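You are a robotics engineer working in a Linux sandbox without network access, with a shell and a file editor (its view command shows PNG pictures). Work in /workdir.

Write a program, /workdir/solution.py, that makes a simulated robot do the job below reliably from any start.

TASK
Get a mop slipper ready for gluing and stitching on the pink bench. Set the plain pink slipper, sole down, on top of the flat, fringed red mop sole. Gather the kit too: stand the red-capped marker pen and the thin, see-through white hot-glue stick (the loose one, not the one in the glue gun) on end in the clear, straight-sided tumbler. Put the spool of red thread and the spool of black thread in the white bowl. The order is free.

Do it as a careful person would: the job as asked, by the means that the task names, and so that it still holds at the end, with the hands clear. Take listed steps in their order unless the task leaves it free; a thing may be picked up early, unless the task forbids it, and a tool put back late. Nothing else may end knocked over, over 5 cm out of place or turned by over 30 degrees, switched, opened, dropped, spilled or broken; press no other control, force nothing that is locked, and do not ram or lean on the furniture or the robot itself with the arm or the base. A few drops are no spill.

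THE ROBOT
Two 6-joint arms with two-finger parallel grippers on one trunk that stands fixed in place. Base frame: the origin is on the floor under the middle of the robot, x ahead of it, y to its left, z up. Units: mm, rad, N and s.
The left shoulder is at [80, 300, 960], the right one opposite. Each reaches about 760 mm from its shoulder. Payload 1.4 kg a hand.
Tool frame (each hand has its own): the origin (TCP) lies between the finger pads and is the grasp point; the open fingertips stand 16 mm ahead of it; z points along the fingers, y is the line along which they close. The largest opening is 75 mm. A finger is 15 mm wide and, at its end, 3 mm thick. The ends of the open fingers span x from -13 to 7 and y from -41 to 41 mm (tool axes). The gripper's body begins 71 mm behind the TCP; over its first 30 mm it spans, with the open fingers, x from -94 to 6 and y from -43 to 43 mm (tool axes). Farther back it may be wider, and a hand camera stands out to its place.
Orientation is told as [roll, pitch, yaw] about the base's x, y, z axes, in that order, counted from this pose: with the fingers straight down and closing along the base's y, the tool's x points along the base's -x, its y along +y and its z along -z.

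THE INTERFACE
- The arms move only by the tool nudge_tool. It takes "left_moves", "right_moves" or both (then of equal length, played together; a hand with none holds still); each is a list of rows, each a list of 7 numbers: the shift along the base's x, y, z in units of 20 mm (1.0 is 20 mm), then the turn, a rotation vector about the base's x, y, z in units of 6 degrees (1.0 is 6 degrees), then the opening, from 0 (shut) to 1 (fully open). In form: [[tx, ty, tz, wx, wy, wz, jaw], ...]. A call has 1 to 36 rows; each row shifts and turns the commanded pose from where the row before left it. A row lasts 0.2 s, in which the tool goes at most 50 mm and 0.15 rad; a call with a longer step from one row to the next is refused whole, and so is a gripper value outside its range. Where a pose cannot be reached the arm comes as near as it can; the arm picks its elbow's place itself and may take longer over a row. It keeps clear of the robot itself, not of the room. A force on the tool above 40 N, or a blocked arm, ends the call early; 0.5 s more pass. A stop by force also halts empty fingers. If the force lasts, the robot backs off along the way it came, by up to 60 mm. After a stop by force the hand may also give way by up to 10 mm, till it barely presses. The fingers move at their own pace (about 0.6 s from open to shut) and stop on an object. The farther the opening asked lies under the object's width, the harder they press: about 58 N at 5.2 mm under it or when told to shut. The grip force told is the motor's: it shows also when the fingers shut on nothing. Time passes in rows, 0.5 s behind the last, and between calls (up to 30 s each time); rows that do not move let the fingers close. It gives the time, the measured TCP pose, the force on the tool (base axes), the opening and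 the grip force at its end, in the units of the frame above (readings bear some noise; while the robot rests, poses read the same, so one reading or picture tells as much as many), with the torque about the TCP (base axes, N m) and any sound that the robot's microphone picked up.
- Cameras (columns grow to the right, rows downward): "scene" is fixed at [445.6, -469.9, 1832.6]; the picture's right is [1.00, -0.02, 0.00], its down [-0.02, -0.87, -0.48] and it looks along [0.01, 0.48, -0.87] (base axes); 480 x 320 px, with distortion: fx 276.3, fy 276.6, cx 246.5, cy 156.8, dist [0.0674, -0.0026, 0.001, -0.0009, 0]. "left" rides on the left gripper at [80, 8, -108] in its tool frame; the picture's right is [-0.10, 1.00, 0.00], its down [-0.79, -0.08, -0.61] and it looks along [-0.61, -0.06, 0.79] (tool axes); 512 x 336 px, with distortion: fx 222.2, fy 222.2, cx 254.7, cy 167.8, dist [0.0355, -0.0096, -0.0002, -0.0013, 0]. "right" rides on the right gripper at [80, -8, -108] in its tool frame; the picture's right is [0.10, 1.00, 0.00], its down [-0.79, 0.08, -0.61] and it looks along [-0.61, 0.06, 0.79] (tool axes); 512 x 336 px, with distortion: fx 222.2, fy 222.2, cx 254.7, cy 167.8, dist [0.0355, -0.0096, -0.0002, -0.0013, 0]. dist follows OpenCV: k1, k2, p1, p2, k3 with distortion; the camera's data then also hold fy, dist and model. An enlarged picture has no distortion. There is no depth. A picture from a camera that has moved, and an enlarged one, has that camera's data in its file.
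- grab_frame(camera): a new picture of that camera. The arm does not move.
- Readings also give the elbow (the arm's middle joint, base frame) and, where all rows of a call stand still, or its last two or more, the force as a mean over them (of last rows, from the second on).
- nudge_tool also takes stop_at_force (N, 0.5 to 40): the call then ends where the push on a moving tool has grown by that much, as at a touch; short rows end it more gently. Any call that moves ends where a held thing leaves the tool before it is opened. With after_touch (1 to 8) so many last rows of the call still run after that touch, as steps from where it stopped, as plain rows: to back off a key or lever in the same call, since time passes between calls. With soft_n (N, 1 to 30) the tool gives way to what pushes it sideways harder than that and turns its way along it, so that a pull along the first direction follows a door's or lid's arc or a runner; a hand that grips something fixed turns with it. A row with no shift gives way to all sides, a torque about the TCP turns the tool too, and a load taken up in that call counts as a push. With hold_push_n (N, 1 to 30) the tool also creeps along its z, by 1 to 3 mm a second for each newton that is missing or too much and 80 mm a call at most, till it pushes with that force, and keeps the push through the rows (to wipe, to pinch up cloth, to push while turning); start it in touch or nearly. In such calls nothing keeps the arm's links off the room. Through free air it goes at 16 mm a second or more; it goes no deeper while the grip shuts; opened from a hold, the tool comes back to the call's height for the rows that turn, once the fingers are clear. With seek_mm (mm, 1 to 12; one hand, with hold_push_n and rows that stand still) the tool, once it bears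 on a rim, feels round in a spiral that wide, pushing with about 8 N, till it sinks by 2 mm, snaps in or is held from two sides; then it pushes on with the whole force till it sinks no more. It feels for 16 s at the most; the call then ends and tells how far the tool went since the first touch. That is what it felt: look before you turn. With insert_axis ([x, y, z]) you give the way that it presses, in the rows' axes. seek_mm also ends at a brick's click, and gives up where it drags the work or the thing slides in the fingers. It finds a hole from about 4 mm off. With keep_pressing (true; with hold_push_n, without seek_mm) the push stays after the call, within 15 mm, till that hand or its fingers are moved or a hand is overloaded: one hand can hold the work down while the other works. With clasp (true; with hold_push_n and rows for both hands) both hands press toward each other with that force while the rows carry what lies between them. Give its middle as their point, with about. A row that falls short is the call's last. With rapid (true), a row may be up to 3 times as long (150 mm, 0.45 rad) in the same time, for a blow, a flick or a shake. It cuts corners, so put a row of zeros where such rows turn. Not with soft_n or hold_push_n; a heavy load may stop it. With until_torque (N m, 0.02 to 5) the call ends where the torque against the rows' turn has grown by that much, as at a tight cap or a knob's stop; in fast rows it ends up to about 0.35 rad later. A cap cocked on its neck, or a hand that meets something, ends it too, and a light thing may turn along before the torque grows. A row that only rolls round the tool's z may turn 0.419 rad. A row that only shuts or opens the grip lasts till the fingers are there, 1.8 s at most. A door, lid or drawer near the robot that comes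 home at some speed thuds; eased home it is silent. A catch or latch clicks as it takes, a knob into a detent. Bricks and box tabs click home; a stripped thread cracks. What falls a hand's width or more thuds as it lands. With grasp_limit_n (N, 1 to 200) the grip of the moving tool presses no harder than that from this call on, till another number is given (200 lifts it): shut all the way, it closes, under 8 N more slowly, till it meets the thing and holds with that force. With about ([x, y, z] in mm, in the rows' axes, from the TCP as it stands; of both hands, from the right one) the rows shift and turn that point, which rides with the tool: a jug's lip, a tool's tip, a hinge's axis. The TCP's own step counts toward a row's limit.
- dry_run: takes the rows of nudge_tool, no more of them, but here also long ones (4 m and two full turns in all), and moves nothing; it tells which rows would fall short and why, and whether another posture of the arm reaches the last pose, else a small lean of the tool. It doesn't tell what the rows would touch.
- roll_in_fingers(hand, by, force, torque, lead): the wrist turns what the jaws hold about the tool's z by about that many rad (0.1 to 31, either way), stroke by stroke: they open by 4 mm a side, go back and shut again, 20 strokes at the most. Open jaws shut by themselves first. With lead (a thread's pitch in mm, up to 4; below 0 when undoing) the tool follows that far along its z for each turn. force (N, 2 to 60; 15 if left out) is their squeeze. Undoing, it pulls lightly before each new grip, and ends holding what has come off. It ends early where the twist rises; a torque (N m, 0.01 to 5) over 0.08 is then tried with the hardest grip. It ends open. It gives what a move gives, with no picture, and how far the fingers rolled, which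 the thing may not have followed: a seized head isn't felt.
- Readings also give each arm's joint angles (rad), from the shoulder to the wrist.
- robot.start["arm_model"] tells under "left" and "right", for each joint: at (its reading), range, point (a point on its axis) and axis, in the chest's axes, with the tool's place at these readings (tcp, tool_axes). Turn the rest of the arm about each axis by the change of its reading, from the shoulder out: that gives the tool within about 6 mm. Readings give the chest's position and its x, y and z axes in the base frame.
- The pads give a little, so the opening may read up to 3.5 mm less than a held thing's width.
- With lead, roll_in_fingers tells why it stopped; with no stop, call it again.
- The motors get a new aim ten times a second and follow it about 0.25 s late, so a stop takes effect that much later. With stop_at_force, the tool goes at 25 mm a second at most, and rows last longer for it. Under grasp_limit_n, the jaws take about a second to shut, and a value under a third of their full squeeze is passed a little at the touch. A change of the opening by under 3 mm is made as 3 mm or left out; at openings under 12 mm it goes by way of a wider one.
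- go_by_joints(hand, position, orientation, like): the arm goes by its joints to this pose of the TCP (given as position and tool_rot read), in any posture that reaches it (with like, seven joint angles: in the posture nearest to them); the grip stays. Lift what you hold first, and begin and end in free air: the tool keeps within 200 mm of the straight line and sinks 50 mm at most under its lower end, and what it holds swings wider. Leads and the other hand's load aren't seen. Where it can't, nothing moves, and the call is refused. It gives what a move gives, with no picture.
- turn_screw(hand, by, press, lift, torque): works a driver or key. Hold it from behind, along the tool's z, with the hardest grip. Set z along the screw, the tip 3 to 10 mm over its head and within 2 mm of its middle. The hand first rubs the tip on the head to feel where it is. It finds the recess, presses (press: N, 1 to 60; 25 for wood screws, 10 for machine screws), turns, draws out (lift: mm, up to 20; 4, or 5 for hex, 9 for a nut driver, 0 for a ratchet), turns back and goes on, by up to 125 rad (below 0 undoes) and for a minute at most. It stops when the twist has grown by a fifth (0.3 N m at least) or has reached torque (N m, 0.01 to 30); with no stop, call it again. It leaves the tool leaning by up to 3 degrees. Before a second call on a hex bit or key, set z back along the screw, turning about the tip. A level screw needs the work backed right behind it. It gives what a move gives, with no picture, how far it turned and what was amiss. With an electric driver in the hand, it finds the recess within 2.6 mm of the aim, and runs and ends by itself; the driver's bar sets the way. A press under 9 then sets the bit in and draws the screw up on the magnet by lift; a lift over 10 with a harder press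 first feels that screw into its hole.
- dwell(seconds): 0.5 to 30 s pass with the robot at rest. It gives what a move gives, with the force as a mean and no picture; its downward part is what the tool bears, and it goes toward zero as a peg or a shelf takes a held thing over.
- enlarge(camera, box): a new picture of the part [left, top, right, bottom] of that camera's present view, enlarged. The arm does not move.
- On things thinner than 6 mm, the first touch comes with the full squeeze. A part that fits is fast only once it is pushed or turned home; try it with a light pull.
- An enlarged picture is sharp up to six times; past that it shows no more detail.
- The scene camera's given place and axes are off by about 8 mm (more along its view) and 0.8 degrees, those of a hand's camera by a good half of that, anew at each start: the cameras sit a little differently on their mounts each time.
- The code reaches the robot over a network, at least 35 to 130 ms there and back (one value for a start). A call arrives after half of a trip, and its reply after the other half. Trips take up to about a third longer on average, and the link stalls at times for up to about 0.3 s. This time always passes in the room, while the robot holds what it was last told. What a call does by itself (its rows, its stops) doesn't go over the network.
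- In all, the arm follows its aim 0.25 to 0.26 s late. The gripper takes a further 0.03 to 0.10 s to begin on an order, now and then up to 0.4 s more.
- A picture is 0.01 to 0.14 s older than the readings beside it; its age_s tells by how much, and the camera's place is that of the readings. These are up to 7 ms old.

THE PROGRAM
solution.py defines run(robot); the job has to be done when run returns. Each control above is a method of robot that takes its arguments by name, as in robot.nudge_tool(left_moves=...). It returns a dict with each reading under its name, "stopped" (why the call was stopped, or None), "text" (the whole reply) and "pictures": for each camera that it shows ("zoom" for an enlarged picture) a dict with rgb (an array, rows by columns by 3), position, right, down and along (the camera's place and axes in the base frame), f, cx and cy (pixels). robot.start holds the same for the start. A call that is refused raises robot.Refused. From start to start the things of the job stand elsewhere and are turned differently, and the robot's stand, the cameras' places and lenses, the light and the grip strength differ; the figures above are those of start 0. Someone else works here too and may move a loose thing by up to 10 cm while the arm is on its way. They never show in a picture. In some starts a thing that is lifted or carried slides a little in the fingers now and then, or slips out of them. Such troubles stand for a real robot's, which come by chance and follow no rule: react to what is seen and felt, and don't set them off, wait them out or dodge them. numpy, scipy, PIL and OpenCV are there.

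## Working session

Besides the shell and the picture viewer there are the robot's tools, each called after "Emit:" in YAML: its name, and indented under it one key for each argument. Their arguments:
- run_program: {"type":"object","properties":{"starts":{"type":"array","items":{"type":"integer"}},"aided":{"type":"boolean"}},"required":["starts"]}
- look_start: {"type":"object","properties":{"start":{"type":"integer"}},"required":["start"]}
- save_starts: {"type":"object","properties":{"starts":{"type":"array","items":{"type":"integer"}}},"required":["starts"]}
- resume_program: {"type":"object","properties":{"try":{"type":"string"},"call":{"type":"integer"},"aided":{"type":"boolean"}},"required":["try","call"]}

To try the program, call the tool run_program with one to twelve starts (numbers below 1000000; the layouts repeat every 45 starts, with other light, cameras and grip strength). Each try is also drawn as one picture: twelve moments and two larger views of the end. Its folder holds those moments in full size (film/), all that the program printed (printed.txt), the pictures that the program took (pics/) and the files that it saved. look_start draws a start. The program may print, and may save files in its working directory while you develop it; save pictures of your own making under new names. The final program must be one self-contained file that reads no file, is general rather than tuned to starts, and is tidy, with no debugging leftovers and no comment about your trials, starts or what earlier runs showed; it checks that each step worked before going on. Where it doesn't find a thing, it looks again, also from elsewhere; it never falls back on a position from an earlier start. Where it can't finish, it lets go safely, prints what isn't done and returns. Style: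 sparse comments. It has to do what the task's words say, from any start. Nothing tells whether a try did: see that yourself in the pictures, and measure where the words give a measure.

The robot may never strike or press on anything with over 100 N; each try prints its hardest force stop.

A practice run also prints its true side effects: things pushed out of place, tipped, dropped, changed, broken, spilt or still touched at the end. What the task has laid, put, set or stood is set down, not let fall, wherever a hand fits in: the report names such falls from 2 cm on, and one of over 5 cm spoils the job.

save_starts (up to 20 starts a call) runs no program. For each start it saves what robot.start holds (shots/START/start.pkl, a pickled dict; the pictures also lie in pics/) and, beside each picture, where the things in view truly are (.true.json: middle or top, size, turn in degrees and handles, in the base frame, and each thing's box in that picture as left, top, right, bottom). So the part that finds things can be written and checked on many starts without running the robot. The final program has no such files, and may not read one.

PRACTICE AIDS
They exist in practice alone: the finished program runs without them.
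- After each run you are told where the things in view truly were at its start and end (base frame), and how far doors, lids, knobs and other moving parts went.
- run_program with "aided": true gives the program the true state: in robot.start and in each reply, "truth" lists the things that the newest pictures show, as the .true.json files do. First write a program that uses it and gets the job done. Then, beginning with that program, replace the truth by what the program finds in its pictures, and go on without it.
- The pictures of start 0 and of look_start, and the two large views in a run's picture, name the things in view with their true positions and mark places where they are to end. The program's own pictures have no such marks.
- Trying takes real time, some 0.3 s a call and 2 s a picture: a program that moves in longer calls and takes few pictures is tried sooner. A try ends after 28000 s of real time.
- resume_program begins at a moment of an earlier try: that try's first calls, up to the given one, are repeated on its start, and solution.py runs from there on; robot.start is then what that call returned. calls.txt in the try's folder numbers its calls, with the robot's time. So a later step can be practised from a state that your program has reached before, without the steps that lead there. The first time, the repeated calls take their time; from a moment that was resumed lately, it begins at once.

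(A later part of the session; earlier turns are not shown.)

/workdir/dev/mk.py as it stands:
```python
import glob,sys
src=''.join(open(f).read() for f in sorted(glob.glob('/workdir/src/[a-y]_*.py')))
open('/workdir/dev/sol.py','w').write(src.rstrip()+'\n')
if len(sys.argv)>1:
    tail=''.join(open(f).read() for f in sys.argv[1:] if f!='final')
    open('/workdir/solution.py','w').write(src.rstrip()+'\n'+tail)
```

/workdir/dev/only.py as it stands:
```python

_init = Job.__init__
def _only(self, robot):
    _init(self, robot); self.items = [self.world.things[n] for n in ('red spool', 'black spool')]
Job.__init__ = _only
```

```bash
cd /workdir; cat src/d_arm.py
```

```text
# ---------------------------------------------------------------- moving

class Setback(Exception):
    """A step did not go as planned."""


class Arm:
    """Moves the fingers to true poses, allowing for the joints' friction and play."""
    FRICTION = rad([.19, .52, .42, .36, .3, .28])
    PLAY = rad([.14, .05, .05, .05, .05, .05])
    WIDEST = 75.0

    def __init__(self, robot, hand, world):
        self.robot, self.hand, self.world = robot, hand, world
        self.reading = self.aim = self.q = ik(hand, read_pose(robot.start, hand))[0]
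        self.gap = robot.start[hand + '_finger_gap']
        self.jaw = self.opening = self.WIDEST   # the gap asked for, and the one before the last grip
        self.held = self.grip = None    # the thing in the fingers, and its pose in the tool's axes

    @property
    def tool(self):
        return self.world.tool(self.hand, self.q)

    def send(self, twists, **options):
        """Plays shifts and turns of the commanded pose, each in as few rows as it takes."""
        splits = np.ceil(np.maximum(norm(twists[:, :3], axis=1) / 48, norm(twists[:, 3:], axis=1) / .145) + 1e-9)
        rows = np.repeat(twists / splits[:, None], splits.astype(int), 0) / np.repeat([20, rad(6)], 3)
        for part in np.array_split(rows, -(-len(rows) // 36)):
            moves = np.c_[part, np.full(len(part), self.jaw / self.WIDEST)].tolist()
            reply = self.robot.nudge_tool(**{self.hand + '_moves': moves}, **options)
            self.reading = ik(self.hand, read_pose(reply, self.hand))[0]
            self.q = np.clip(self.q, self.reading - self.PLAY, self.reading + self.PLAY)
            self.gap = reply[self.hand + '_finger_gap']
            lost = self.held and (self.gap < 2.5 or 'left the tool' in str(reply['stopped']))
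            if lost:
                self.world.x[self.held.slot][:2] = self.tool[:2, 3]
                self.held = None
            if reply['stopped']:
                self.aim = self.reading
            if reply['stopped'] or lost:
                raise Setback(reply['stopped'] or 'the fingers are empty')

    def follow(self, path, touching=False):
        """Plays a list of joint vectors, one a row."""
        lead, last, aims = self.aim - self.q, self.q, [self.aim]
        full = self.FRICTION + self.PLAY
        for q in path:
            lead = np.clip(lead + 4 * (q - last), np.minimum(lead, -full), np.maximum(lead, full))
            aims.append(q + lead)
            last = q
        poses = fk(self.hand, np.array(aims))
        self.aim = aims[-1]
        self.send(np.array([twist_between(a, b) for a, b in zip(poses, poses[1:])] + [np.zeros(6)]))
        lag = twist_between(poses[-1], fk(self.hand, self.reading))
        if norm(lag[:3]) > 35 or norm(lag[3:]) > rad(6):
            self.send(np.tile(lag / 5, (5, 1)))
            self.aim = self.reading
            raise Setback('something is in the way')
        if not touching:
            # Near full stretch, a millimetre of reach is degrees at the elbow.
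            slack = 1.8 * self.FRICTION + np.array([0, .5, 1, .55, 0, 0]) * .012 / max(np.sin(self.reading[2]), .15)
            self.aim = np.clip(self.aim, self.reading - slack, self.reading + slack)

    @staticmethod
    def timing(A, B, pace):
        twist = twist_between(A, B)
        rows = int(1.5 * max(norm(twist[:3]), 330 * norm(twist[3:])) / pace) + 1
        t = np.arange(1, rows + 1)[:, None] / rows
        return t * t * (3 - 2 * t), twist

    def line(self, A, B, pace):
        share, twist = self.timing(A, B, pace)
        return self.world.joints(self.hand, twisted(A, share * twist))[0]

    def swing(self, A, B, pace):
        a, b = self.world.joints(self.hand, np.array([A, B]))[0]
        return a + self.timing(A, B, pace)[0] * (b - a)

    def go(self, T, pace=14, within=0, touching=False):
        """Goes straight to a pose, and corrects until `within` so many mm; in free air, height matters less."""
        for _ in range(1 if not within else 3 if touching else 4):
            self.follow(self.line(self.tool, T, pace), touching)
            if norm((self.tool[:3, 3] - T[:3, 3]) * [1, 1, .7 if touching else .35]) < within:
                break

    def set_jaw(self, gap, **options):
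        self.jaw = min(gap, self.WIDEST)
        self.send(np.zeros((2, 6)), **options)

    def shut(self):
        """Grips, and waits for the fingers to come to rest on what gives way."""
        self.opening = self.jaw
        for _ in range(5):
            before = self.gap
            self.set_jaw(0, grasp_limit_n=30)
            if before - self.gap < 1.5 and self.gap < self.opening - 5:
                break


# ---------------------------------------------------------------- planning

Move = namedtuple('Move', 'cost pose entry gap haul', defaults=[None])


def gripper_distance(points, gap):
    x, y, z = points[..., 0], np.abs(points[..., 1]), points[..., 2]
    back, out = 16 - z, y - gap / 2
    finger = np.maximum.reduce([-back, back - 88, x - 7, .83 * (-7 - .66 * back - x), -out,
                                .95 * (out - 3 - .31 * back)])
    body = np.maximum.reduce([x - 8, -94 - x, y - 48, z + 58, -101 - z])
    wrist = np.sqrt((x + 43) ** 2 + y * y + (z - np.clip(z, -260, -100)) ** 2) - 38
    off_rod = np.maximum(y - 6, 0) ** 2 + (z + 110) ** 2
    rod = np.sqrt((x - np.clip(x, 0, 80)) ** 2 + off_rod) - 7
    camera = np.sqrt((x - 80) ** 2 + off_rod) - 20
    return np.minimum.reduce([finger, body, wrist, rod, camera])


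def gripper_floor(poses, gap):
    """Height above the bench of the gripper's lowest point, the fingertips apart."""
    return np.min([apply(poses, points[points[:, 2] < 0])[..., 2].min(-1) - padding
                   for points, padding in gripper_parts(gap)], 0) - BENCH


def clearance(poses, gap, obstacles):
    clear = gripper_floor(poses, gap) + 3
    if len(poses) and len(obstacles):
        middle = poses[:, :3, 3].mean(0)
        near = np.float32(obstacles[norm(obstacles - middle, axis=1) < 230 + np.ptp(poses[:, :3, 3], axis=0).max()])
        for k in range(0, len(poses) if len(near) else 0, 100):
            local = apply(np.float32(inv(poses[k:k + 100])), near)
            clear[k:k + 100] = np.minimum(clear[k:k + 100], gripper_distance(local, gap).min(1))
    return clear


def shortfall(value, wanted, scale, least):
    """A cost that grows as a margin falls under what is wanted, and is infinite under the least."""
    return np.where(value < least, np.inf, (np.maximum(wanted - value, 0) / scale) ** 2)


def seated(shape, grip):
    """The grip once the pads have squared a round thing up, and the thing's width between them."""
    if not isinstance(shape, Lathe):
        return grip, Arm.WIDEST
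    _, _, axis, middle = (grip @ shape.frame)[:3].T
    endwise = abs(axis[1]) > .7
    squared = about(grip, middle, aligned(axis, unit(axis * (Y if endwise else X + Z))))
    return shifted(squared, -middle[1] * Y), 2 * (shape.half if endwise else shape.radius)


def bearing(hand, point):
    return np.arctan2(*(point - base(hand))[1::-1])


class Planner:
    """Chooses poses of the fingers that the arm can reach with the gripper clear of everything."""
    UNGRASPABLE = 25

    def __init__(self, world):
        self.world = world
        self.favoured = None    # the pose that a plan under way keeps to, unless another is clearly better

    def obstacles(self, but=()):
        clouds = [apply(self.world.place(t), t.shape.cloud) for t in self.world.known(but)]
        return np.vstack(clouds + [self.world.contents(t) for t in self.world.known(but)] + [np.zeros((0, 3))])

    def strain(self, hand, poses):
        q, spare = ik(hand, poses)
        near = (spare > 0) & (joint_margin(q) > -.25)
        q, spare = self.world.joints(hand, poses[near], 1)
        cost = np.full(len(poses), np.inf)
        # The wrist's motor dips when the hand leans inward.
        cost[near] = (shortfall(spare, 14, 9, .3) + shortfall(joint_margin(q), .15, .1, .015)
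                      + shortfall(np.pi - q[:, 1:4].sum(1), 0, .2, -9))
        return cost

    def raised(self, hand, T, height):
        """The pose above T, leant outward as far as the arm needs to get there."""
        T = shifted(T, height * Z)
        lean = rad(np.arange(0, 70, 2))
        poses = about(T, T[:3, 3], turn(turn(Z, bearing(hand, T[:3, 3])) @ -Y, lean))
        return poses[np.argmin(np.minimum(self.strain(hand, poses), 1e3) + 25 * lean)]

    def ranked(self, hand, poses, cost, gaps, obstacles, count=1, way=Z, lifts=(0, 22, 50)):
        """The cheapest poses that can be reached, and left along `way`, with the gripper clear."""
        cost = cost + self.strain(hand, poses)
        if self.favoured is not None:
            change = inv(self.favoured) @ poses
            apart = norm(change[:, :3, 3], axis=1) / 50 + 6 * norm(rotvec(change[:, :3, :3]), axis=1)
            cost = cost + np.minimum(apart, 3)
        way = np.broadcast_to(way, (len(poses), 3))
        order = np.argsort(cost)[:np.isfinite(cost).sum()]
        moves = []
        for part in np.array_split(order, len(order) // 150 + 1):
            if not len(part) or (len(moves) >= count and moves[count - 1][0] < cost[part[0]]):
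                break
            for gap in gaps:
                k, clear = part, np.full(len(part), np.inf)
                for lift in lifts:
                    clear = np.minimum(clear, clearance(shifted(poses[k], lift * way[k]), gap, obstacles))
                    k, clear = k[clear > .5], clear[clear > .5]
                tight = shortfall(clear, 12, 3.5, 0) + shortfall(clear, 4, 1, 0)
                moves += [(c, i, gap) for c, i in zip(cost[k] + tight, k)]
            moves.sort()
        return [Move(c, poses[i], way[i], gap) for c, i, gap in moves[:count]]

    @staticmethod
    def spool_grasps(hand, shape, place):
        """Across the thread; a lying spool also across one flange, or from end to end."""
        swing, pitch, roll, height, depth, end = grid(
            rad(np.r_[-120:-30:15, -30:31:10, 45:121:15]), rad(np.r_[-12:48:6, 48:78:3]),
            rad([0, -16, 16, -30, 30, -40, 40, -60, 60, -90, 90]), (14, 18) if shape.lying else (28, 36), (4, 9),
            (0, -18, 18) if shape.lying else (0,))
        R = pointing(bearing(hand, place[:3, 3]) + swing, pitch, roll)
        poses = pose(apply(place, np.c_[end, 0 * end, height]) - depth[:, None] * R[:, :, 2], R)
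        tilt = np.arcsin(np.abs(R[:, 2, 1]))
        cost = (.5 * swing ** 2 + (pitch - .35) ** 2 + .6 * roll ** 2 + shortfall(-tilt, 0, .25, -.68)
                + (height - height.min()) / 27 + ((depth - 4) / 3.5) ** 2
                + shortfall(height + (16 - depth) * R[:, 2, 2] - 34 * np.sin(tilt), 10 - 3 * shape.lying, 3, 4))
        if shape.lying:
            along = np.arcsin(np.minimum(np.abs(R[:, :, 1] @ place[:3, 0]), 1))
            askew = np.where(end == 0, np.minimum(along, np.pi / 2 - along), along)
            cost = cost + shortfall(-askew, 0, .14, -.4) + np.abs(end) / 3
        return poses[cost < np.inf], cost[cost < np.inf], (64 + 6 * shape.lying, 48)

    @staticmethod
    def cross_grasps(shape, place, ends):
        """Across a long thing, with the hand leaning along it."""
        if isinstance(shape, Convex):
            # The slipper has upright sides only at the back of its vamp.
            middle, tips, gaps = shape.rest + 40, shape.rest + 33, (Arm.WIDEST,)
            ends, tilts, skews = (-14, -3), (0, -6, 6), (0, -8, 8)
        else:
            middle, tips, gaps = shape.radius, max(0, .45 * (shape.radius - 4)), 2 * shape.radius + np.array([28, 15])
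            tilts, skews = np.array([0, -.5, .5, -1, 1]) * min(1.7 * shape.radius, 14), (0,)
        flip, pitch, tilt, skew, end = grid((0, np.pi), rad(np.arange(-36, 62, 4)), rad(tilts), rad(skews), ends)
        R = turn(X, tilt) @ pointing(flip + skew, pitch)
        anchor = np.c_[7 * np.clip(pitch / rad(30), -1, 1), 0 * pitch, 16 + 0 * pitch]
        height = tips + 7 * np.abs(np.sin(pitch)) - anchor[:, 0] * np.sin(pitch) + 8 * np.abs(tilt)
        point = np.c_[end, (middle - height) * np.tan(tilt), height]
        poses = pose(point - (R @ anchor[..., None])[..., 0], R)
        cost = 1.5 * pitch ** 2 + 1.5 * (tilt / np.max(rad(tilts))) ** 2 + 200 * skew ** 2
        if isinstance(shape, Convex):
            own = gripper_distance(apply(inv(poses), shape.cloud), 400).min(1)
            cost = cost + shortfall(own, 8, 4, -3) + (end - ends[0]) / 3
        return place @ poses, cost, gaps

    def grasps(self, hand, thing, count, ends=(0,), shift=0):
        """Ways to take a thing; a pen is taken at one of `ends`, in mm from its middle."""
        shape, place = thing.shape, shifted(self.world.place(thing), shift)
        obstacles = self.obstacles([thing])
        if isinstance(shape, Lathe):
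            obstacles = np.vstack([obstacles, apply(place, shape.cloud)])
        spool = GOALS[thing.name] == 'bowl'
        ways = self.spool_grasps(hand, shape, place) if spool else self.cross_grasps(shape, place, ends)
        return self.ranked(hand, *ways, obstacles, count)

    def into_tumbler(self, hand, thing, grip):
        shape, tumbler = thing.shape, self.world.things['tumbler']
        centre, (floor, rim) = self.world.place(tumbler)[:3, 3], tumbler.shape.profile[1:]
        axis = grip[:3, 0]
        middle = apply(grip, shape.radius * Z)[0]
        axis = axis * np.sign(axis @ middle)
        foot = middle + shape.half * axis
        facing = bearing(hand, centre)
        lean, toward, spin = np.c_[grid((0,), (0,), rad(np.arange(0, 360, 12))),
                                   grid(rad([7, 14, 20]), rad(np.arange(0, 360, 45)), rad(np.arange(0, 360, 12)))]
        up = turn(Z, facing + toward) @ turn(Y, lean) @ Z
        R = aligned(Z, up) @ turn(Z, spin) @ aligned(axis, -Z)
        # The first pen keeps to one side, and the second to where there is most room.
        sides = (turn(Z, facing + rad(np.arange(0, 360, 20))) @ -Y)[:, :2]
        inside = self.world.contents(tumbler)
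        side = sides[cKDTree(inside[:, :2]).query(centre[:2] + 14 * sides)[0].argmax() if len(inside) else 0]
        poses, costs, ways = [], [], []
        for offset, drop in product((9, 4, 0), (1, 7, 13, 18, 28, 38)):
            run = (rim[1] - floor[1] - drop) * up[:, :2] / up[:, 2:]
            low = offset * side - run / 2
            room = np.minimum(floor[0] - norm(low, axis=1), rim[0] - 2 - norm(low + run, axis=1)) - shape.radius
            point = centre + np.c_[low, floor[1] + drop + shape.radius * np.sin(lean)]
            poses.append(pose(point - R @ foot, R))
            costs.append(shortfall(room, 12, 3.5, 3) + 8 * lean ** 2 + (drop / 20) ** 3 + (9 - offset) / 9)
            ways.append(up)
        poses, costs, ways = map(np.concatenate, (poses, costs, ways))
        costs = costs + self.strain(hand, shifted(poses, (rim[1] + 15) * ways))
        return self.ranked(hand, poses, costs, (2 * shape.radius + 13,), self.obstacles([thing]), 1, ways, (0, 30))

    def into_bowl(self, hand, thing, grip):
        bowl = self.world.things['bowl']
        centre = self.world.place(bowl)[:3, 3]
        facing = bearing(hand, centre)
        swing, pitch, roll, toward, out = grid(rad([-90, -65, -40, -20, 0, 20, 40, 65, 90]), rad(np.arange(0, 78, 5.5)),
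                                               rad([0, -22, 22, -44, 44]), rad(np.arange(0, 360, 45)), (17, 28, 40))
        R = pointing(facing + swing, pitch, roll)
        cloud = apply(grip, thing.shape.cloud[::5])
        spot = out[:, None] * (turn(Z, facing + toward) @ X)
        body = (cloud - cloud.mean(0)) @ np.swapaxes(R, 1, 2) + spot[:, None]
        spot[:, 2] = (np.interp(norm(body[..., :2], axis=2), *bowl.shape.profile.T) - body[..., 2]).max(1)
        poses = pose(centre + spot - R @ cloud.mean(0), R)
        tilt = np.arccos(np.minimum(np.abs((R @ grip[:3, :3] @ thing.shape.frame[:3, 2])[:, 2]), 1))
        cost = .3 * swing ** 2 + roll ** 2 + np.minimum(30 * tilt ** 2, 2) + tilt + ((out - 17) / 12) ** 2
        inside = self.world.contents(bowl)
        if len(inside):
            apart = cKDTree(inside[:, :2]).query((centre + spot)[:, :2])[0] - thing.shape.radius
            cost = cost + shortfall(apart, 5, 3, -99)
        else:
            cost = cost + .5 * (1 - np.cos(toward))
        drops = np.array([-2, 5, 11, 18, 32])
        poses = shifted(poses, drops[:, None, None] * Z).reshape(-1, 4, 4)
        cost = (cost + ((drops[:, None] + 2) / 8) ** 2).ravel()
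        return self.ranked(hand, poses, cost, (seated(thing.shape, grip)[1] + 10,), self.obstacles([thing]))

    def onto_mop(self, hand, thing, grip):
        place = self.world.place(self.world.things['mop sole'])
        flip, skew, tilt, pull = grid((0, np.pi), rad([0, -3, 3, -6, 6, -10, 10]), rad(np.arange(0, 19, 2)),
                                      (0, 6, 13, 21))
        facing = turn(Z, bearing(hand, place[:3, 3]))
        R = turn(facing @ -Y, tilt) @ place[:3, :3] @ turn(Z, flip + skew)
        lowest = (R @ slab(SLIPPER_OUTLINE, (thing.shape.rest,)).T)[:, 2].min(1)
        point = place[:3, 3] - pull[:, None] * (facing @ X) + (MOP_TOP + 7 - lowest)[:, None] * Z
        cost = 2 * (flip > 0) + (skew / rad(4)) ** 2 + (tilt / rad(4)) ** 2 + (pull / 5) ** 2
        return self.ranked(hand, pose(point, R) @ inv(grip), cost, (Arm.WIDEST,), self.obstacles([thing]))

    def onto_bench(self, hand, thing, grip):
        """Sets a held thing on a free part of the bench where it is easy to take again."""
        x, y, yaw = grid(self.world.front + np.arange(0, 220, 25), np.arange(-450, 460, 25), rad(np.arange(0, 360, 20)))
        places = pose(np.c_[x, y, BENCH + 1 - thing.shape.rest + 0 * x], turn(Z, yaw))
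        points = apply(places, thing.shape.cloud[::len(thing.shape.cloud) // 25])[..., :2]
        obstacles = self.obstacles([thing])
        room = cKDTree(obstacles[:, :2]).query(points)[0].min(1)
        goal = self.world.things[GOALS[thing.name]]
        out = places[:, :2, 3] - base('left' if self.world.x[goal.slot][1] > 0 else 'right')[:2]
        askew = np.sin(yaw - np.arctan2(out[:, 1], out[:, 0])) * (len(thing.shape.yaws) > 1)
        cost = (shortfall(room, 70, 18, 15) + shortfall(points[..., 0].min(1) - self.world.front, 15, 15, -25)
                + shortfall(-norm(out, axis=1), -540, 50, -9e3) + 4 * askew ** 2
                + norm(places[:, :2, 3] - self.world.x[thing.slot][:2], axis=1) / 150)
        gap = min(seated(thing.shape, grip)[1] + 15, Arm.WIDEST)
        return self.ranked(hand, places @ inv(grip), cost, (gap,), obstacles)

    def setting(self, hand, thing, grip, aside):
        """The best way to set a held thing in its place (or aside), or None."""
        way = {'bowl': self.into_bowl, 'tumbler': self.into_tumbler, 'mop sole': self.onto_mop}[GOALS[thing.name]]
        return next(iter((self.onto_bench if aside else way)(hand, thing, grip)), None)

    def taking(self, hand, thing, aside):
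        """The grasp that is best for both taking a thing and setting it in its place (or aside), or None."""
        if GOALS[thing.name] == 'tumbler':
            end = thing.shape.half - 1.4 * thing.shape.radius - 4
            grasps = [g for share in ((-1, -.5, 0, .5, 1) if aside else (-1, 1))
                      for g in self.grasps(hand, thing, 2 if aside else 14, (share * end,))]
        else:
            grasps = self.grasps(hand, thing, 3 if aside or GOALS[thing.name] == 'bowl' else 40)
        best = None
        for grasp in sorted(grasps, key=lambda g: g.cost):
            if best and grasp.cost >= best.cost:
                break
            grip, _ = seated(thing.shape, inv(grasp.pose) @ self.world.place(thing))
            setting = self.setting(hand, thing, grip, aside)
            if setting and (not best or grasp.cost + setting.cost < best.cost):
                best = grasp._replace(cost=grasp.cost + setting.cost)
        return best

    def hardship(self, thing, shift):
        """The cost of either hand's best grasp on a shifted thing; out of reach, it grows with the distance."""
        far = min(norm((self.world.place(thing)[:3, 3] + shift - base(hand))[:2]) for hand in SIDE)
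        costs = [g.cost for hand in SIDE for g in self.grasps(hand, thing, 1, shift=shift)]
        return min(costs + [self.UNGRASPABLE + max(far - 700, 0) / 4])

    def drawing(self, hand, thing):
        """How to draw a thing, by the shut fingers on its top, to where it is easier to take; or None."""
        obstacles, place = self.obstacles([thing]), self.world.place(thing)
        cloud = apply(place, thing.shape.cloud)
        top = cloud[cloud[:, 2] > cloud[:, 2].max() - 1.5].mean(0)
        facing, far = bearing(hand, top), norm((top - base(hand))[:2]) > 740
        outward = turn(Z, facing) @ X
        top = top - 10 * thing.shape.lying * (place[:3, 0] @ outward) * place[:3, 0]
        swing, pitch, roll, beyond = grid(rad(np.r_[-60:-20:10, -20:21:5, 30:61:10]), rad(np.r_[24:60:6, 60:79:3]),
                                          rad(np.arange(-104, 105, 13)), (8, 4, 0, -4, -7))
        R = pointing(facing + swing, pitch, roll)
        poses = pose(top + beyond[:, None] * outward - 3 * Z - 16 * R[:, :, 2], R)
        # The tips have to touch before the fingers' thicker backs do, or the thing tips and slips away.
        backs = R[:, 2] @ np.array([(7, 25, -81), (7, -25, -81), (-59, 9, -81), (-59, -9, -81)]).T
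        cost = (swing ** 2 + ((8 - beyond) / 3) ** 2 + shortfall(backs.min(1), 8, 3, -9)
                + self.strain(hand, shifted(poses, -6 * Z)))
        entry = Z - .4 * far * outward
        found = self.ranked(hand, poses, cost, (0,), obstacles, 60, entry)
        now, moves = self.hardship(thing, 0) if found else 0, []
        # Drawn sideways, a thing may topple and roll, which at the edge of reach would lose it.
        veers = rad([-30, -15, 0, 15, 30] if far else np.arange(-120, 121, 30))
        for veer, length in product(veers, (50, 80)) if now > 6 else ():
            heading = turn(Z, veer) @ -outward
            swept = cloud[::4] + np.linspace(20, length + 15, 4)[:, None, None] * heading
            room = cKDTree(obstacles[:, :2]).query(swept[..., :2])[0].min() if len(obstacles) else np.inf
            # What is drawn falls behind the fingers.
            then = self.hardship(thing, .8 * length * heading) if room > 5 else np.inf
            if then < now - 4 or now >= then >= self.UNGRASPABLE:
                cost = (np.array([m.cost for m in found]) + then + length / 25 + shortfall(room, 25, 10, 0)
                        + shortfall(np.cos(veer), 1, .5, -1))
                behind = 9 * (not thing.shape.lying) * np.sin(veer) * np.cross(Z, outward)
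                ends = shifted(np.array([m.pose for m in found]), behind + length * heading)
                moves += [Move(m.cost, shifted(m.pose, -length * heading), entry, 0, length * heading)
                          for m in self.ranked(hand, ends, cost, (0,), obstacles, 1, -heading, (0, length / 2, length))]
        return min(moves, key=lambda m: m.cost, default=None)

    def choose(self, things):
        """The next (hand, thing, means): the first easy one, else the least hard; None if nothing can be done."""
        options = []
        for (means, bias), thing in product((('direct', 0), ('aside', 14), ('draw', 10)), things):
            bias += (4 + bias / 4) * thing.tries + 30 * (means == 'draw' and thing.shape.lying)
            # The marker comes last, as it stands out of the tumbler.
            bias += 30 * (thing.name == 'marker' and len(things) > 1)
            for hand in sorted(SIDE, key=lambda h: -SIDE[h] * self.world.x[thing.slot][1]):
                if options and min(o[0] for o in options) < max(bias, 8):
                    break
                move = self.drawing(hand, thing) if means == 'draw' else self.taking(hand, thing, means == 'aside')
                if move:
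                    options.append((move.cost + bias, hand, thing, means))
        return min(options, key=lambda o: o[0])[1:] if options else None

    def route(self, arm, goal):
        """Joint path to a pose: up, across above everything, and down."""
        obstacles = self.obstacles()
        best = None
        for height in np.arange(0, 180, 20):
            level = max(arm.tool[2, 3], goal[2, 3]) + height
            A, B = (self.raised(arm.hand, T, level - T[2, 3]) if level > T[2, 3] + 5 else T for T in (arm.tool, goal))
            poses = self.world.tool(arm.hand, arm.swing(A, B, 20))
            clear = clearance(poses, arm.gap, obstacles)
            if arm.held:
                # What is held may pivot between the pads on the way.
                cloud = apply(pose(R=turn(Y, rad([-11, 0, 11]))) @ arm.grip, arm.held.shape.cloud[::3])
                load = apply(poses, cloud.reshape(-1, 3))
                clear = np.minimum(clear, load[..., 2].min(1) - BENCH)
                if len(obstacles):
                    clear = np.minimum(clear, cKDTree(obstacles).query(load, distance_upper_bound=40)[0].min(1) - 4)
            away = np.minimum(*(norm(poses[:, :3, 3] - T[:3, 3], axis=1) for T in (arm.tool, goal)))
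            margin = (clear - np.minimum(3 + .3 * away, 16 if arm.held else 28)).min()
            if best is None or margin > best[0] + 1:
                best = (margin, np.vstack([arm.line(arm.tool, A, 22), arm.swing(A, B, 36), arm.line(B, goal, 22)]))
            if margin > 0:
                break
        return best[1]
```

```bash
cd /workdir; cat src/a_geom.py src/b_shapes.py; cat dev/tail.py dev/d1.py
```

```text
"""Sets the slipper on the mop sole, the spools in the bowl, and the marker and glue stick in the tumbler."""
from collections import namedtuple
from contextlib import suppress
from functools import lru_cache
from itertools import product

import cv2
import numpy as np
from scipy.spatial import cKDTree
from scipy.spatial.transform import Rotation

BENCH = 800.0
X, Y, Z = np.eye(3)
SIDE = {'left': 1, 'right': -1}
GOALS = {'slipper': 'mop sole', 'red spool': 'bowl', 'black spool': 'bowl',
         'glue stick': 'tumbler', 'marker': 'tumbler'}
rad = np.radians
norm = np.linalg.norm


# ---------------------------------------------------------------- geometry and kinematics

def unit(v):
    return v / np.maximum(norm(v, axis=-1, keepdims=True), 1e-9)


def turn(axis, angle=1.0):
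    v = np.asarray(angle, float)[..., None] * axis
    return Rotation.from_rotvec(v.reshape(-1, 3)).as_matrix().reshape(v.shape + (3,))


def rotvec(R):
    return Rotation.from_matrix(R).as_rotvec()


def pose(p=(0, 0, 0), R=np.eye(3)):
    p = np.asarray(p, float)
    T = np.zeros(np.broadcast_shapes(p.shape[:-1], R.shape[:-2]) + (4, 4))
    T[..., :3, :3], T[..., :3, 3], T[..., 3, 3] = R, p, 1
    return T


def inv(T):
    R = np.swapaxes(T[..., :3, :3], -1, -2)
    return pose(-(R @ T[..., :3, 3:])[..., 0], R)


def apply(T, points):
    return points @ np.swapaxes(T[..., :3, :3], -1, -2) + T[..., None, :3, 3]


def shifted(T, by):
    return pose(T[..., :3, 3] + by, T[..., :3, :3])


def twisted(T, twist):
    return pose(T[..., :3, 3] + twist[..., :3], turn(twist[..., 3:]) @ T[..., :3, :3])


def about(poses, point, R):
    return pose(point + (R @ (poses[..., :3, 3] - point)[..., None])[..., 0], R @ poses[..., :3, :3])


def aligned(a, b):
    """The shortest turns that take the unit vector a to the unit vectors b."""
    axis = np.cross(a, b)
    return turn(unit(axis + 1e-9 * X), np.arctan2(norm(axis, axis=-1), b @ a))


def on_bench(x, y, yaw):
    return pose((x, y, BENCH), turn(Z, yaw))


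def twist_between(A, B):
    return np.r_[B[:3, 3] - A[:3, 3], rotvec(B[:3, :3] @ A[:3, :3].T)]


def grid(*axes):
    return np.array(list(product(*axes)), float).T


def pointing(azimuth, pitch, roll=0.0):
    """Tool axes with the fingers leaning from straight down toward an azimuth."""
    return turn(Z, azimuth) @ turn(Y, np.pi - pitch) @ turn(Z, roll)


UPPER, FORE, LINK = 264.0, 252.3, 73.8
WRIST = np.array([-43.3, 0, -166.7])


def base(hand):
    return np.array([60.0, 300 * SIDE[hand], 960])


def skeleton(hand, q):
    """The elbow and the two wrist joints for joint angles q."""
    slope = np.cumsum(q[..., 1:4], -1)
    out = 20 + np.cumsum(np.sin(slope) * [UPPER, FORE, LINK], -1)
    up = np.cumsum(np.cos(slope) * [UPPER, FORE, LINK], -1)
    return base(hand) + np.stack([out * np.cos(q[..., :1]), out * np.sin(q[..., :1]), up], -1)


def fk(hand, q):
    R = turn(Z, q[..., 0]) @ turn(Y, q[..., 1:4].sum(-1)) @ turn(X, q[..., 4]) @ turn(Z, q[..., 5])
    return pose(skeleton(hand, q)[..., 2, :] - R @ WRIST, R)


def ik(hand, T):
    """Joint angles for a tool pose, and the reach left over in mm."""
    W = T[..., :3, 3] + T[..., :3, :3] @ WRIST - base(hand)
    azimuth = np.arctan2(W[..., 1], W[..., 0])
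    M = turn(Z, -azimuth) @ T[..., :3, :3]
    slope = np.arctan2(M[..., 0, 2], M[..., 2, 2]) % (2 * np.pi)
    out = np.hypot(W[..., 0], W[..., 1]) - 20 - LINK * np.sin(slope)
    up = W[..., 2] - LINK * np.cos(slope)
    span = np.hypot(out, up)
    bend = np.arccos(np.clip((span ** 2 - UPPER ** 2 - FORE ** 2) / (2 * UPPER * FORE), -1, 1))
    shoulder = np.arctan2(out, up) - np.arctan2(FORE * np.sin(bend), UPPER + FORE * np.cos(bend))
    q = np.stack([azimuth, shoulder, bend, slope - shoulder - bend, -np.arcsin(np.clip(M[..., 1, 2], -1, 1)),
                  np.arctan2(M[..., 1, 0], M[..., 1, 1])], -1)
    return q, UPPER + FORE - span


def jacobian(hand, q):
    """The TCP's motion and the tool's turn (rows) for each joint (columns)."""
    joints, T, F = skeleton(hand, q), fk(hand, q), turn(Z, q[..., 0])
    across = F[..., 1]
    axes = np.stack([F[..., 2], across, across, across, (F @ turn(Y, q[..., 1:4].sum(-1)))[..., 0], T[..., :3, 2]], -2)
    pivots = np.concatenate([base(hand) + np.array([[0], [20]]) * F[..., None, :, 0], joints, joints[..., 2:, :]], -2)
    return np.swapaxes(np.concatenate([np.cross(axes, T[..., None, :3, 3] - pivots), axes], -1), -1, -2)


def sag(q):
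    """How far the links bend under their own weight, as joint angles."""
    upper, fore, hand = np.moveaxis(np.sin(np.cumsum(q[..., 1:4], -1)), -1, 0)
    return rad(np.stack([0 * hand, .27 * upper + .24 * fore + .12 * hand, .07 * fore, .23 * hand,
                         .28 * np.cos(q[..., 1:4].sum(-1)) * np.sin(q[..., 4]), -.12 * hand * np.sin(q[..., 5])], -1))


def bent(q, least):
    """Nearly the same pose, with the elbow bent by at least an angle."""
    return q + np.maximum(least - q[..., 2:3], 0) * [0, -.49, 1, -.51, 0, 0]


def joint_margin(q):
    return np.min(np.minimum(q - [-1.2, -1.2, -1.0, -1.29, -1.4, -2.05], [1.2, 2.0, 2.7, 1.77, 1.4, 2.05] - q), -1)


def read_pose(reply, hand):
    R = Rotation.from_euler('xyz', reply[hand + '_tool_rot']).as_matrix()
    return pose(reply[hand + '_position'], R @ np.diag([-1.0, 1, -1]))


# ---------------------------------------------------------------- shapes

# Colours as multiples of the bench's own.
PLAIN, WHITE, RED, BLACK = (1, 1, 1), (.96, 1.34, 1.48), (.62, .24, .24), (.2, .18, .18)
TAN, MILKY, PINK, CRIMSON = (.79, .89, .71), (.87, 1.0, 1.01), (.98, 1.2, 1.38), (.9, .28, .56)
SMOKY, PALE, OLIVE = (.45, .45, .45), (.82, 1.03, 1.09), (.83, .88, .81)


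@lru_cache(None)
def contrast(a, b):
    """Channel weights that give 1 for the step from colour b to a, and little for shading."""
    a, b = np.array(a, float), np.array(b, float)
    w = np.linalg.solve(.04 * np.eye(3) + np.outer(a, a) + np.outer(b, b), a - b)
    return w / (w @ (a - b))


def rings(profile, spacing=7.0):
    """Points on the surface that an (r, z) profile sweeps round the z axis."""
    profile = np.array(profile, float)
    points = []
    for a, b in zip(profile, profile[1:]):
        for r, z in np.linspace(a, b, int(norm(b - a) / spacing) + 2):
            angle = np.linspace(0, 2 * np.pi, int(2 * np.pi * r / spacing) + 6, endpoint=False)
            points.append(np.c_[r * np.cos(angle), r * np.sin(angle), angle * 0 + z])
    return np.unique(np.vstack(points).round(3), axis=0)


def arc(z, r, middle, half, left, right):
    n = max(5, int(2 * half * r / 5))
    angle = middle + half * ((np.arange(n) + .5) * 2 / n - 1)
    out = np.c_[np.cos(angle), np.sin(angle), np.zeros(n)]
    return r * out + z * Z, np.cross(Z, out), np.tile(contrast(left, right), (n, 1))


class Shape:
    """Origin on the bench, z up. edges(eye) gives outline points, their tangents and colour steps."""
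    yaws = np.zeros(1)
    step = 3.0
    rough = 0.5
    rest = 0.0
    shadow = 0.0        # the contact shadow swallows edges lower than this
    steepness = 0.0     # the least slope of a line of sight along which the outline is sharp
    radius = 45.0
    height = 0.0
    seed = None
    lying = False


class Lathe(Shape):
    """Sections (from, to, radius, colour) on one axis, standing along z or lying along x."""

    def __init__(self, sections, lying=False, step=3.0, both_ways=False):
        self.sections, self.lying, self.step = sections, lying, step
        self.radius = max(s[2] for s in sections)
        self.half = sections[-1][1]
        self.shadow = 5.5 if self.radius > 5 else -1
        self.frame = pose(self.radius * Z, turn(Y, np.pi / 2)) if lying else pose(self.half * Z)
        profile = [(0, -self.half)] + [(r, z) for a, b, r, _ in sections for z in (a, b)] + [(0, self.half)]
        self.cloud = apply(self.frame, rings(profile))
        if lying:
            span = 2 * np.pi if both_ways else np.pi
            self.yaws = np.linspace(0, span, int(span * self.half / step / 1.3) + 6, endpoint=False)
            self.seed = (self.radius, next(c for a, b, r, c in sections if b > 0))

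    def edges(self, eye):
        eye = apply(inv(self.frame), eye)[0]
        toward, far = np.arctan2(eye[1], eye[0]), np.hypot(eye[0], eye[1])
        parts = []
        for a, b, r, colour in self.sections:
            n = int((b - a) / 6)
            for side in (1, -1):
                angle = toward + side * np.arccos(min(r / far, .99))
                along = np.linspace(a + 2.5, b - 2.5, n)[:, None] * Z
                parts.append((along + r * np.array([np.cos(angle), np.sin(angle), 0]),
                              np.tile(side * Z, (n, 1)), np.tile(contrast(colour, PLAIN), (n, 1))))
        for (_, z, r0, below), (_, _, r1, above) in zip(self.sections, self.sections[1:]):
            if below != above:
                parts.append(arc(z, max(r0, r1) if (eye[2] > z) == (r1 > r0) else min(r0, r1), toward, 1.1,
                                 above, below))
        for sign, (_, _, r, colour) in ((-1, self.sections[0]), (1, self.sections[-1])):
            facing = sign * eye[2] > self.half
            colours = (colour, PLAIN) if facing == (sign > 0) else (PLAIN, colour)
            parts.append(arc(sign * self.half, r, toward + np.pi * facing, 1.45, *colours))
        points, tangents, weights = map(np.vstack, zip(*parts))
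        shown = np.ones(len(points), bool)
        for a, b, r, _ in self.sections:
            for z in (a, b):
                t = (z - points[:, 2]) / (eye[2] - points[:, 2] + 1e-6)
                crossing = points[:, :2] + t[:, None] * (eye - points)[:, :2]
                shown &= (t < 1e-4) | (t > 1) | (norm(crossing, axis=1) > r - .05)
        return apply(self.frame, points[shown]), tangents[shown] @ self.frame[:3, :3].T, weights[shown]


class Vessel(Shape):
    """An open vessel, seen by its rim: circles (radius, colour inside, colour outside)."""

    def __init__(self, profile, circles, step, steepness):
        self.profile, self.step, self.steepness = np.array(profile, float), step, steepness
        self.radius, self.height = self.profile[-1]
        self.cloud = rings(profile)
        parts = [arc(self.height, r, 0, np.pi, inside, outside) for r, inside, outside in circles]
        self.rim = tuple(map(np.vstack, zip(*parts)))

    def edges(self, eye):
        return self.rim


class Convex(Shape):
    """A nearly convex thing, seen by the hull of its corners."""
    yaws = rad(np.arange(0, 360, 6))

    def __init__(self, corners, colour, step, rough, rest=0.0):
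        self.step, self.rough, self.rest = step, rough, rest
        self.cloud = corners + rest * Z
        self.weight = contrast(colour, PLAIN)
        self.seed = (rest + corners[:, 2].max() * .7, colour)

    def ring(self, eye):
        flat = (self.cloud - eye)[:, :2] / np.maximum(eye[2] - self.cloud[:, 2:], 5)
        return self.cloud[cv2.convexHull(np.float32(flat * 1000), returnPoints=False)[:, 0]]

    def edges(self, eye):
        start = self.ring(eye)
        side = np.roll(start, -1, 0) - start
        length = norm(side, axis=1)
        count = np.where(length < 45, np.round(length / 10), 0).astype(int)
        k = np.repeat(np.arange(len(start)), count)
        share = (np.arange(len(k)) - (np.cumsum(count) - count)[k] + .5) / count[k]
        return start[k] + share[:, None] * side[k], unit(side[k]), np.tile(self.weight, (len(k), 1))


class Flat(Convex):
    steepness = .35

    def ring(self, eye):
        return np.vstack([self.cloud[1::2], self.cloud[-2::-2]])


def slab(outline, heights):
    return np.array([(x, y, z) for x, left, right in outline for y in (left, right) for z in heights], float)


def slipper_corners(outline, crown, sole, boxy):
    """The sole, and over its front the arches of the vamp: crown holds their heights."""
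    angle = np.linspace(0, np.pi, 13)[1:-1]
    across, up = np.sign(np.cos(angle)) * np.abs(np.cos(angle)) ** boxy, np.sin(angle) ** boxy
    arches = []
    for k, ((x, left, right), top) in enumerate(zip(outline[5:], crown)):
        arches.append(np.c_[x - 17 * up * (k == 0), (left + right) / 2 + ((left - right) / 2 - 3) * across,
                            sole[1] + (top - sole[1]) * up])
    return np.vstack([slab(outline, sole)] + arches)


# Outlines as (x, left edge, right edge), the toe toward +x.
SLIPPER_OUTLINE = [(-137, 8, -10), (-128, 27, -31), (-113, 38, -41), (-90, 43, -44), (-55, 42, -43), (-20, 44, -43),
                   (5, 48, -46), (30, 53, -51), (55, 56, -55), (80, 57, -52), (100, 54, -42), (118, 44, -31),
                   (131, 30, -15), (138, 14, 3)]
MOP_OUTLINE = [(-159, 14, -14), (-147, 40, -40), (-128, 56, -57), (-100, 66, -63), (-60, 63, -62), (-20, 63, -63),
               (20, 71, -71), (55, 77, -77), (85, 77, -76), (115, 67, -63), (143, 46, -44), (160, 22, -9)]
SLIPPER = slipper_corners(SLIPPER_OUTLINE, (71, 68, 62, 56, 50, 45, 37, 23), (10.5, 15), .95)
MOP_TOP = 15.0


def spool(flange, thread, lying):
    return Lathe([(-21.5, -17.5, 14, flange), (-17.5, 17.5, 12.5, thread), (17.5, 21.5, 14, flange)], lying)


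def stick(colour):
    return Lathe([(-50, 50, 3.5, colour)], True, 2.5)


SHAPES = {
    'mop sole': [Flat(slab(MOP_OUTLINE, (10,)), CRIMSON, 8, 3.0)],
    'bowl': [Vessel([(0, 8), (30, 8), (48, 16), (61, 30), (69, 45), (74, 61)], [(74.5, WHITE, PLAIN)], 5, .25)],
    'slipper': [Convex(SLIPPER, PINK, 6, 1.0), Convex(SLIPPER, PINK, 6, 1.0, rest=MOP_TOP)],
    'marker': [Lathe([(-67.5, -59.5, 7.7, RED), (-59.5, 19, 8.3, PALE), (19, 67.5, 8.8, RED)], True, 4, True)],
    'red spool': [spool(PALE, RED, False), spool(PALE, RED, True)],
    'black spool': [spool(TAN, BLACK, False), spool(TAN, BLACK, True)],
    'tumbler': [Vessel([(0, 10), (30, 10), (34.5, 110)], [(36, SMOKY, PLAIN), (33.2, PLAIN, SMOKY)], 3, .42)],
    'glue stick': [stick(MILKY)],
}
# On end, the stick catches less light.
ON_END = {'marker': SHAPES['marker'][0], 'glue stick': stick(OLIVE)}




# ===== development logging =====
import pickle as _pk, time as _tm, traceback as _tb
np.set_printoptions(precision=1, suppress=True, linewidth=220)
_NOTES = []
_LOG = []
def _note(*a):
    _NOTES.append('%3d ' % len(_LOG) + ' '.join(str(x) for x in a))
class _Proxy:
    def __init__(s, r): s._r = r; s.start = r.start; s.Refused = r.Refused; _LOG.append(('start', None, r.start))
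    def __getattr__(s, n):
        def f(**k):
            rep = getattr(s._r, n)(**k); _LOG.append((n, k, rep))
            if rep.get('stopped'): _note('STOPPED', rep['stopped'])
            return rep
        return f
def _short(x):
    if isinstance(x, Thing): return x.name
    if isinstance(x, Arm): return x.hand
    if isinstance(x, Move): return 'Move(c%.1f p%s pitch%.0f gap%.0f)' % (x.cost, x.pose[:3, 3], np.degrees(np.arccos(-x.pose[2, 2].clip(-1, 1))), x.gap)
    if isinstance(x, np.ndarray) and x.shape == (4, 4): return str(x[:3, 3])
    if isinstance(x, (list, tuple)): return '[' + ','.join(_short(y) for y in x) + ']'
    if isinstance(x, dict): return ' '.join('%s:%s' % (_short(k)[:5], _short(v)) for k, v in x.items() if not (isinstance(v, tuple) and v[1] == 0))
    if isinstance(x, (float, np.floating)): return '%.2f' % x
    if isinstance(x, View): return x.camera
    if isinstance(x, Shape): return 'lying' if x.lying else 'rest' if x.rest else 'S'
    if callable(x): return 'f'
    return str(x)
def _wrap(cls, name, show_args=True, extra=None):
    if not hasattr(cls, name): return
    f = getattr(cls, name)
    def g(self, *a, **k):
        try: r = f(self, *a, **k)
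        except Setback as e:
            if not getattr(e, 'told', 0): _note('SETBACK in', name, e); e.told = 1
            raise
        if extra != 'quiet': _note(name, _short([x for x in a if not isinstance(x, list)]) if show_args else '', '->', _short(r) if r is not None else '', extra(self, a, k, r) if extra else '')
        return r
    setattr(cls, name, g)
_VIEWS = []
def _fz(w, a, k, r):
    v = a[0]
    _VIEWS.append((len(_LOG), v.camera, np.uint8(v.rgb), v.pose.copy(), v.f, v.centre, v.dist, v.plain, v.robot, {t.name: (SHAPES[t.name].index(t.shape), w.x[t.slot].copy()) for t in w.known()}))
    return ''
def _force(s): return next(r for n, k, r in _LOG[::-1] if 'left_position' in r)[s.hand + '_ft_force']
_wrap(Map, 'fuse', extra=_fz); _wrap(Map, 'search'); _wrap(Map, 'fuse_fingertips', extra=lambda w, a, k, r: w.x[w.SLOTS[a[0][0].camera]][12:15])
_wrap(Arm, 'go', extra=lambda s, a, k, r: 'err %s F %s gap %s n=%s' % (s.tool[:3, 3] - a[0][:3, 3], _force(s), s.gap, k.get('within')) + ' ' + _held(s))
_wrap(Arm, 'set_jaw', extra=lambda s, a, k, r: 'gap %s at %s' % (s.gap, s.tool[:3, 3]))
_wrap(Planner, 'taking'); _wrap(Planner, 'drawing', extra=lambda s, a, k, r: r and r.haul)
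for _n in ('approach', 'take', 'set_down', 'deliver', 'draw', 'withdraw', 'find', 'look', 'last_look', 'let_go', 'look_around', 'still_holds'): _wrap(Job, _n)
for _n in ('in_place', 'in_bowl', 'in_tumbler'): _wrap(Map, _n)
_wrap(Planner, 'choose', False)
_HAND = []
_wrap(Map, 'in_hand', False, extra=lambda w, a, k, r: (_HAND.append((len(_LOG), a[0].name, a[1], a[2], r, a[3].pose, a[3].robot)), 'turn %s shift %s' % (np.degrees(rotvec(r[1][:3, :3] @ a[2][:3, :3].T)), r[1][:3, 3] - a[2][:3, 3]))[1])
_wrap(Job, 'travel', extra=lambda s, a, k, r: 'err %s gap %s' % (a[0].tool[:3, 3] - a[1][:3, 3], a[0].gap) + ' ' + _held(a[0]))
_wrap(Job, 'survey', extra=lambda s, a, k, r: '\n'.join([''] + ['    %s %s %s' % (h, np.degrees(s.world.x[Map.SLOTS[h]][:9]), s.world.x[Map.SLOTS[h]][9:15]) for h in SIDE] + ['    ' + ' '.join('%s %s' % (t.name[:5], s.world.x[t.slot] * [1, 1, 57.3]) for t in s.world.known())]))
def _truth():
    T = next((r['truth'] for n, k, r in _LOG[::-1] if r.get('truth')), [])
    return T
_TN = {'slipper': 'right-foot plain slipper', 'bowl': 'white bowl', 'marker': 'marker pen', 'red spool': 'thread spool', 'black spool': 'thread spool'}
def _tell(thing, near):
    c = [t for t in _truth() if t['name'] == _TN.get(thing.name, thing.name)]
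    if not c: return ''
    t = min(c, key=lambda t: norm(np.array(t['centre']) - near))
    return 'TRUE %s foot %.0f tilt %s yaw %.0f d=%s' % (t['centre'], t['foot_top_z'][0], t['tilt'], t['yaw'], np.array(t['centre']) - near)
def _held(arm):
    if not arm.held: return ''
    T = arm.tool @ arm.grip
    c = arm.held.shape.cloud
    return _tell(arm.held, apply(T, (c.max(0) + c.min(0)) / 2 * [0, 0, 1])[0])
_run = run
def run(robot):
    t0 = _tm.process_time()
    try:
        p = _Proxy(robot); _run(p)
        if robot.start.get('truth'): p.grab_frame(camera='scene')
    except Exception:
        _note(_tb.format_exc()); raise
    finally:
        _note('cpu %.0f' % (_tm.process_time() - t0))
        open('notes.txt', 'w').write('\n'.join(_NOTES) + '\n'); _pk.dump(_LOG, open('log.pkl', 'wb')); _pk.dump(_HAND, open('hand.pkl', 'wb'))
        _pk.dump([v[:2] + (None,) + v[3:8] + (None, v[9]) for v in _VIEWS], open('views.pkl', 'wb'))
"""outcomes of draws"""
from u import *
import glob,re
for f in sorted(sum([glob.glob('/workdir/runs/%s_*/notes.txt'%p) for p in sys.argv[1:]],[])):
    N=open(f).read().split('\n')
    if not any(' draw [' in l for l in N): continue
    V=pickle.load(open(f.replace('notes.txt','views.pkl'),'rb'))
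    for i,l in enumerate(N):
        m=re.match(r'\s*(\d+) draw \[(\w+),([a-z ]+)\]',l)
        if not m: continue
        c,h,n=int(m[1]),m[2],m[3]
        d=[x for x in N[:i] if 'drawing [%s'%h in x][-1]
        e=next((int(x[:3]) for x in N[i:] if 'in_place' in x),9999)
        a=[v[9][n] for v in V if v[0]<=c and n in v[9]][-1]; b=[v[9].get(n) for v in V if v[0]<=e][-1]
        haul=np.array(re.findall(r'\[([^\]]*)\]',d)[-1].split(),float)[:2]
        p=np.array(re.search(r'p\[([^\]]*)\]',d)[1].split(),float)
        out=unit(a[1][:2]-base(h)[:2]); tan=np.array([-out[1],out[0]]); M=np.array([out,tan])
        st=lambda s:'R%3.0f %s'%(norm(s[1][:2]-base(h)[:2]),'ly%+3.0f'%((np.degrees(s[1][2]-np.arctan2(*out[::-1]))+90)%180-90) if s[0] else 'stand')
        print(f.split('/')[3][:3],f.split('/')[3][9:].rjust(4),h[0],st(a),'tcp%+3.0f'%((p[:2]-a[1][:2])@out),re.search(r'pitch\d+',d)[0],'haul',(M@haul).round(),'->',*( (st(b),(M@(b[1][:2]-a[1][:2])).round()) if b else ('lost',)))
```

```bash
cd /workdir/dev; python3 mk.py tail.py only.py; python3 -c "import ast;ast.parse(open('/workdir/solution.py').read())"; df -h /workdir | tail -1; ls ../runs | tail -15
```

```text
/dev/vda        252G  5.7G   76G   8% /
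027_start3052
027_start3054
027_start3056
027_start3058
027_start3060
028_start243
028_start264
028_start288
028_start3054
028_start309
028_start333
028_start354
028_start378
028_start399
028_start444
```

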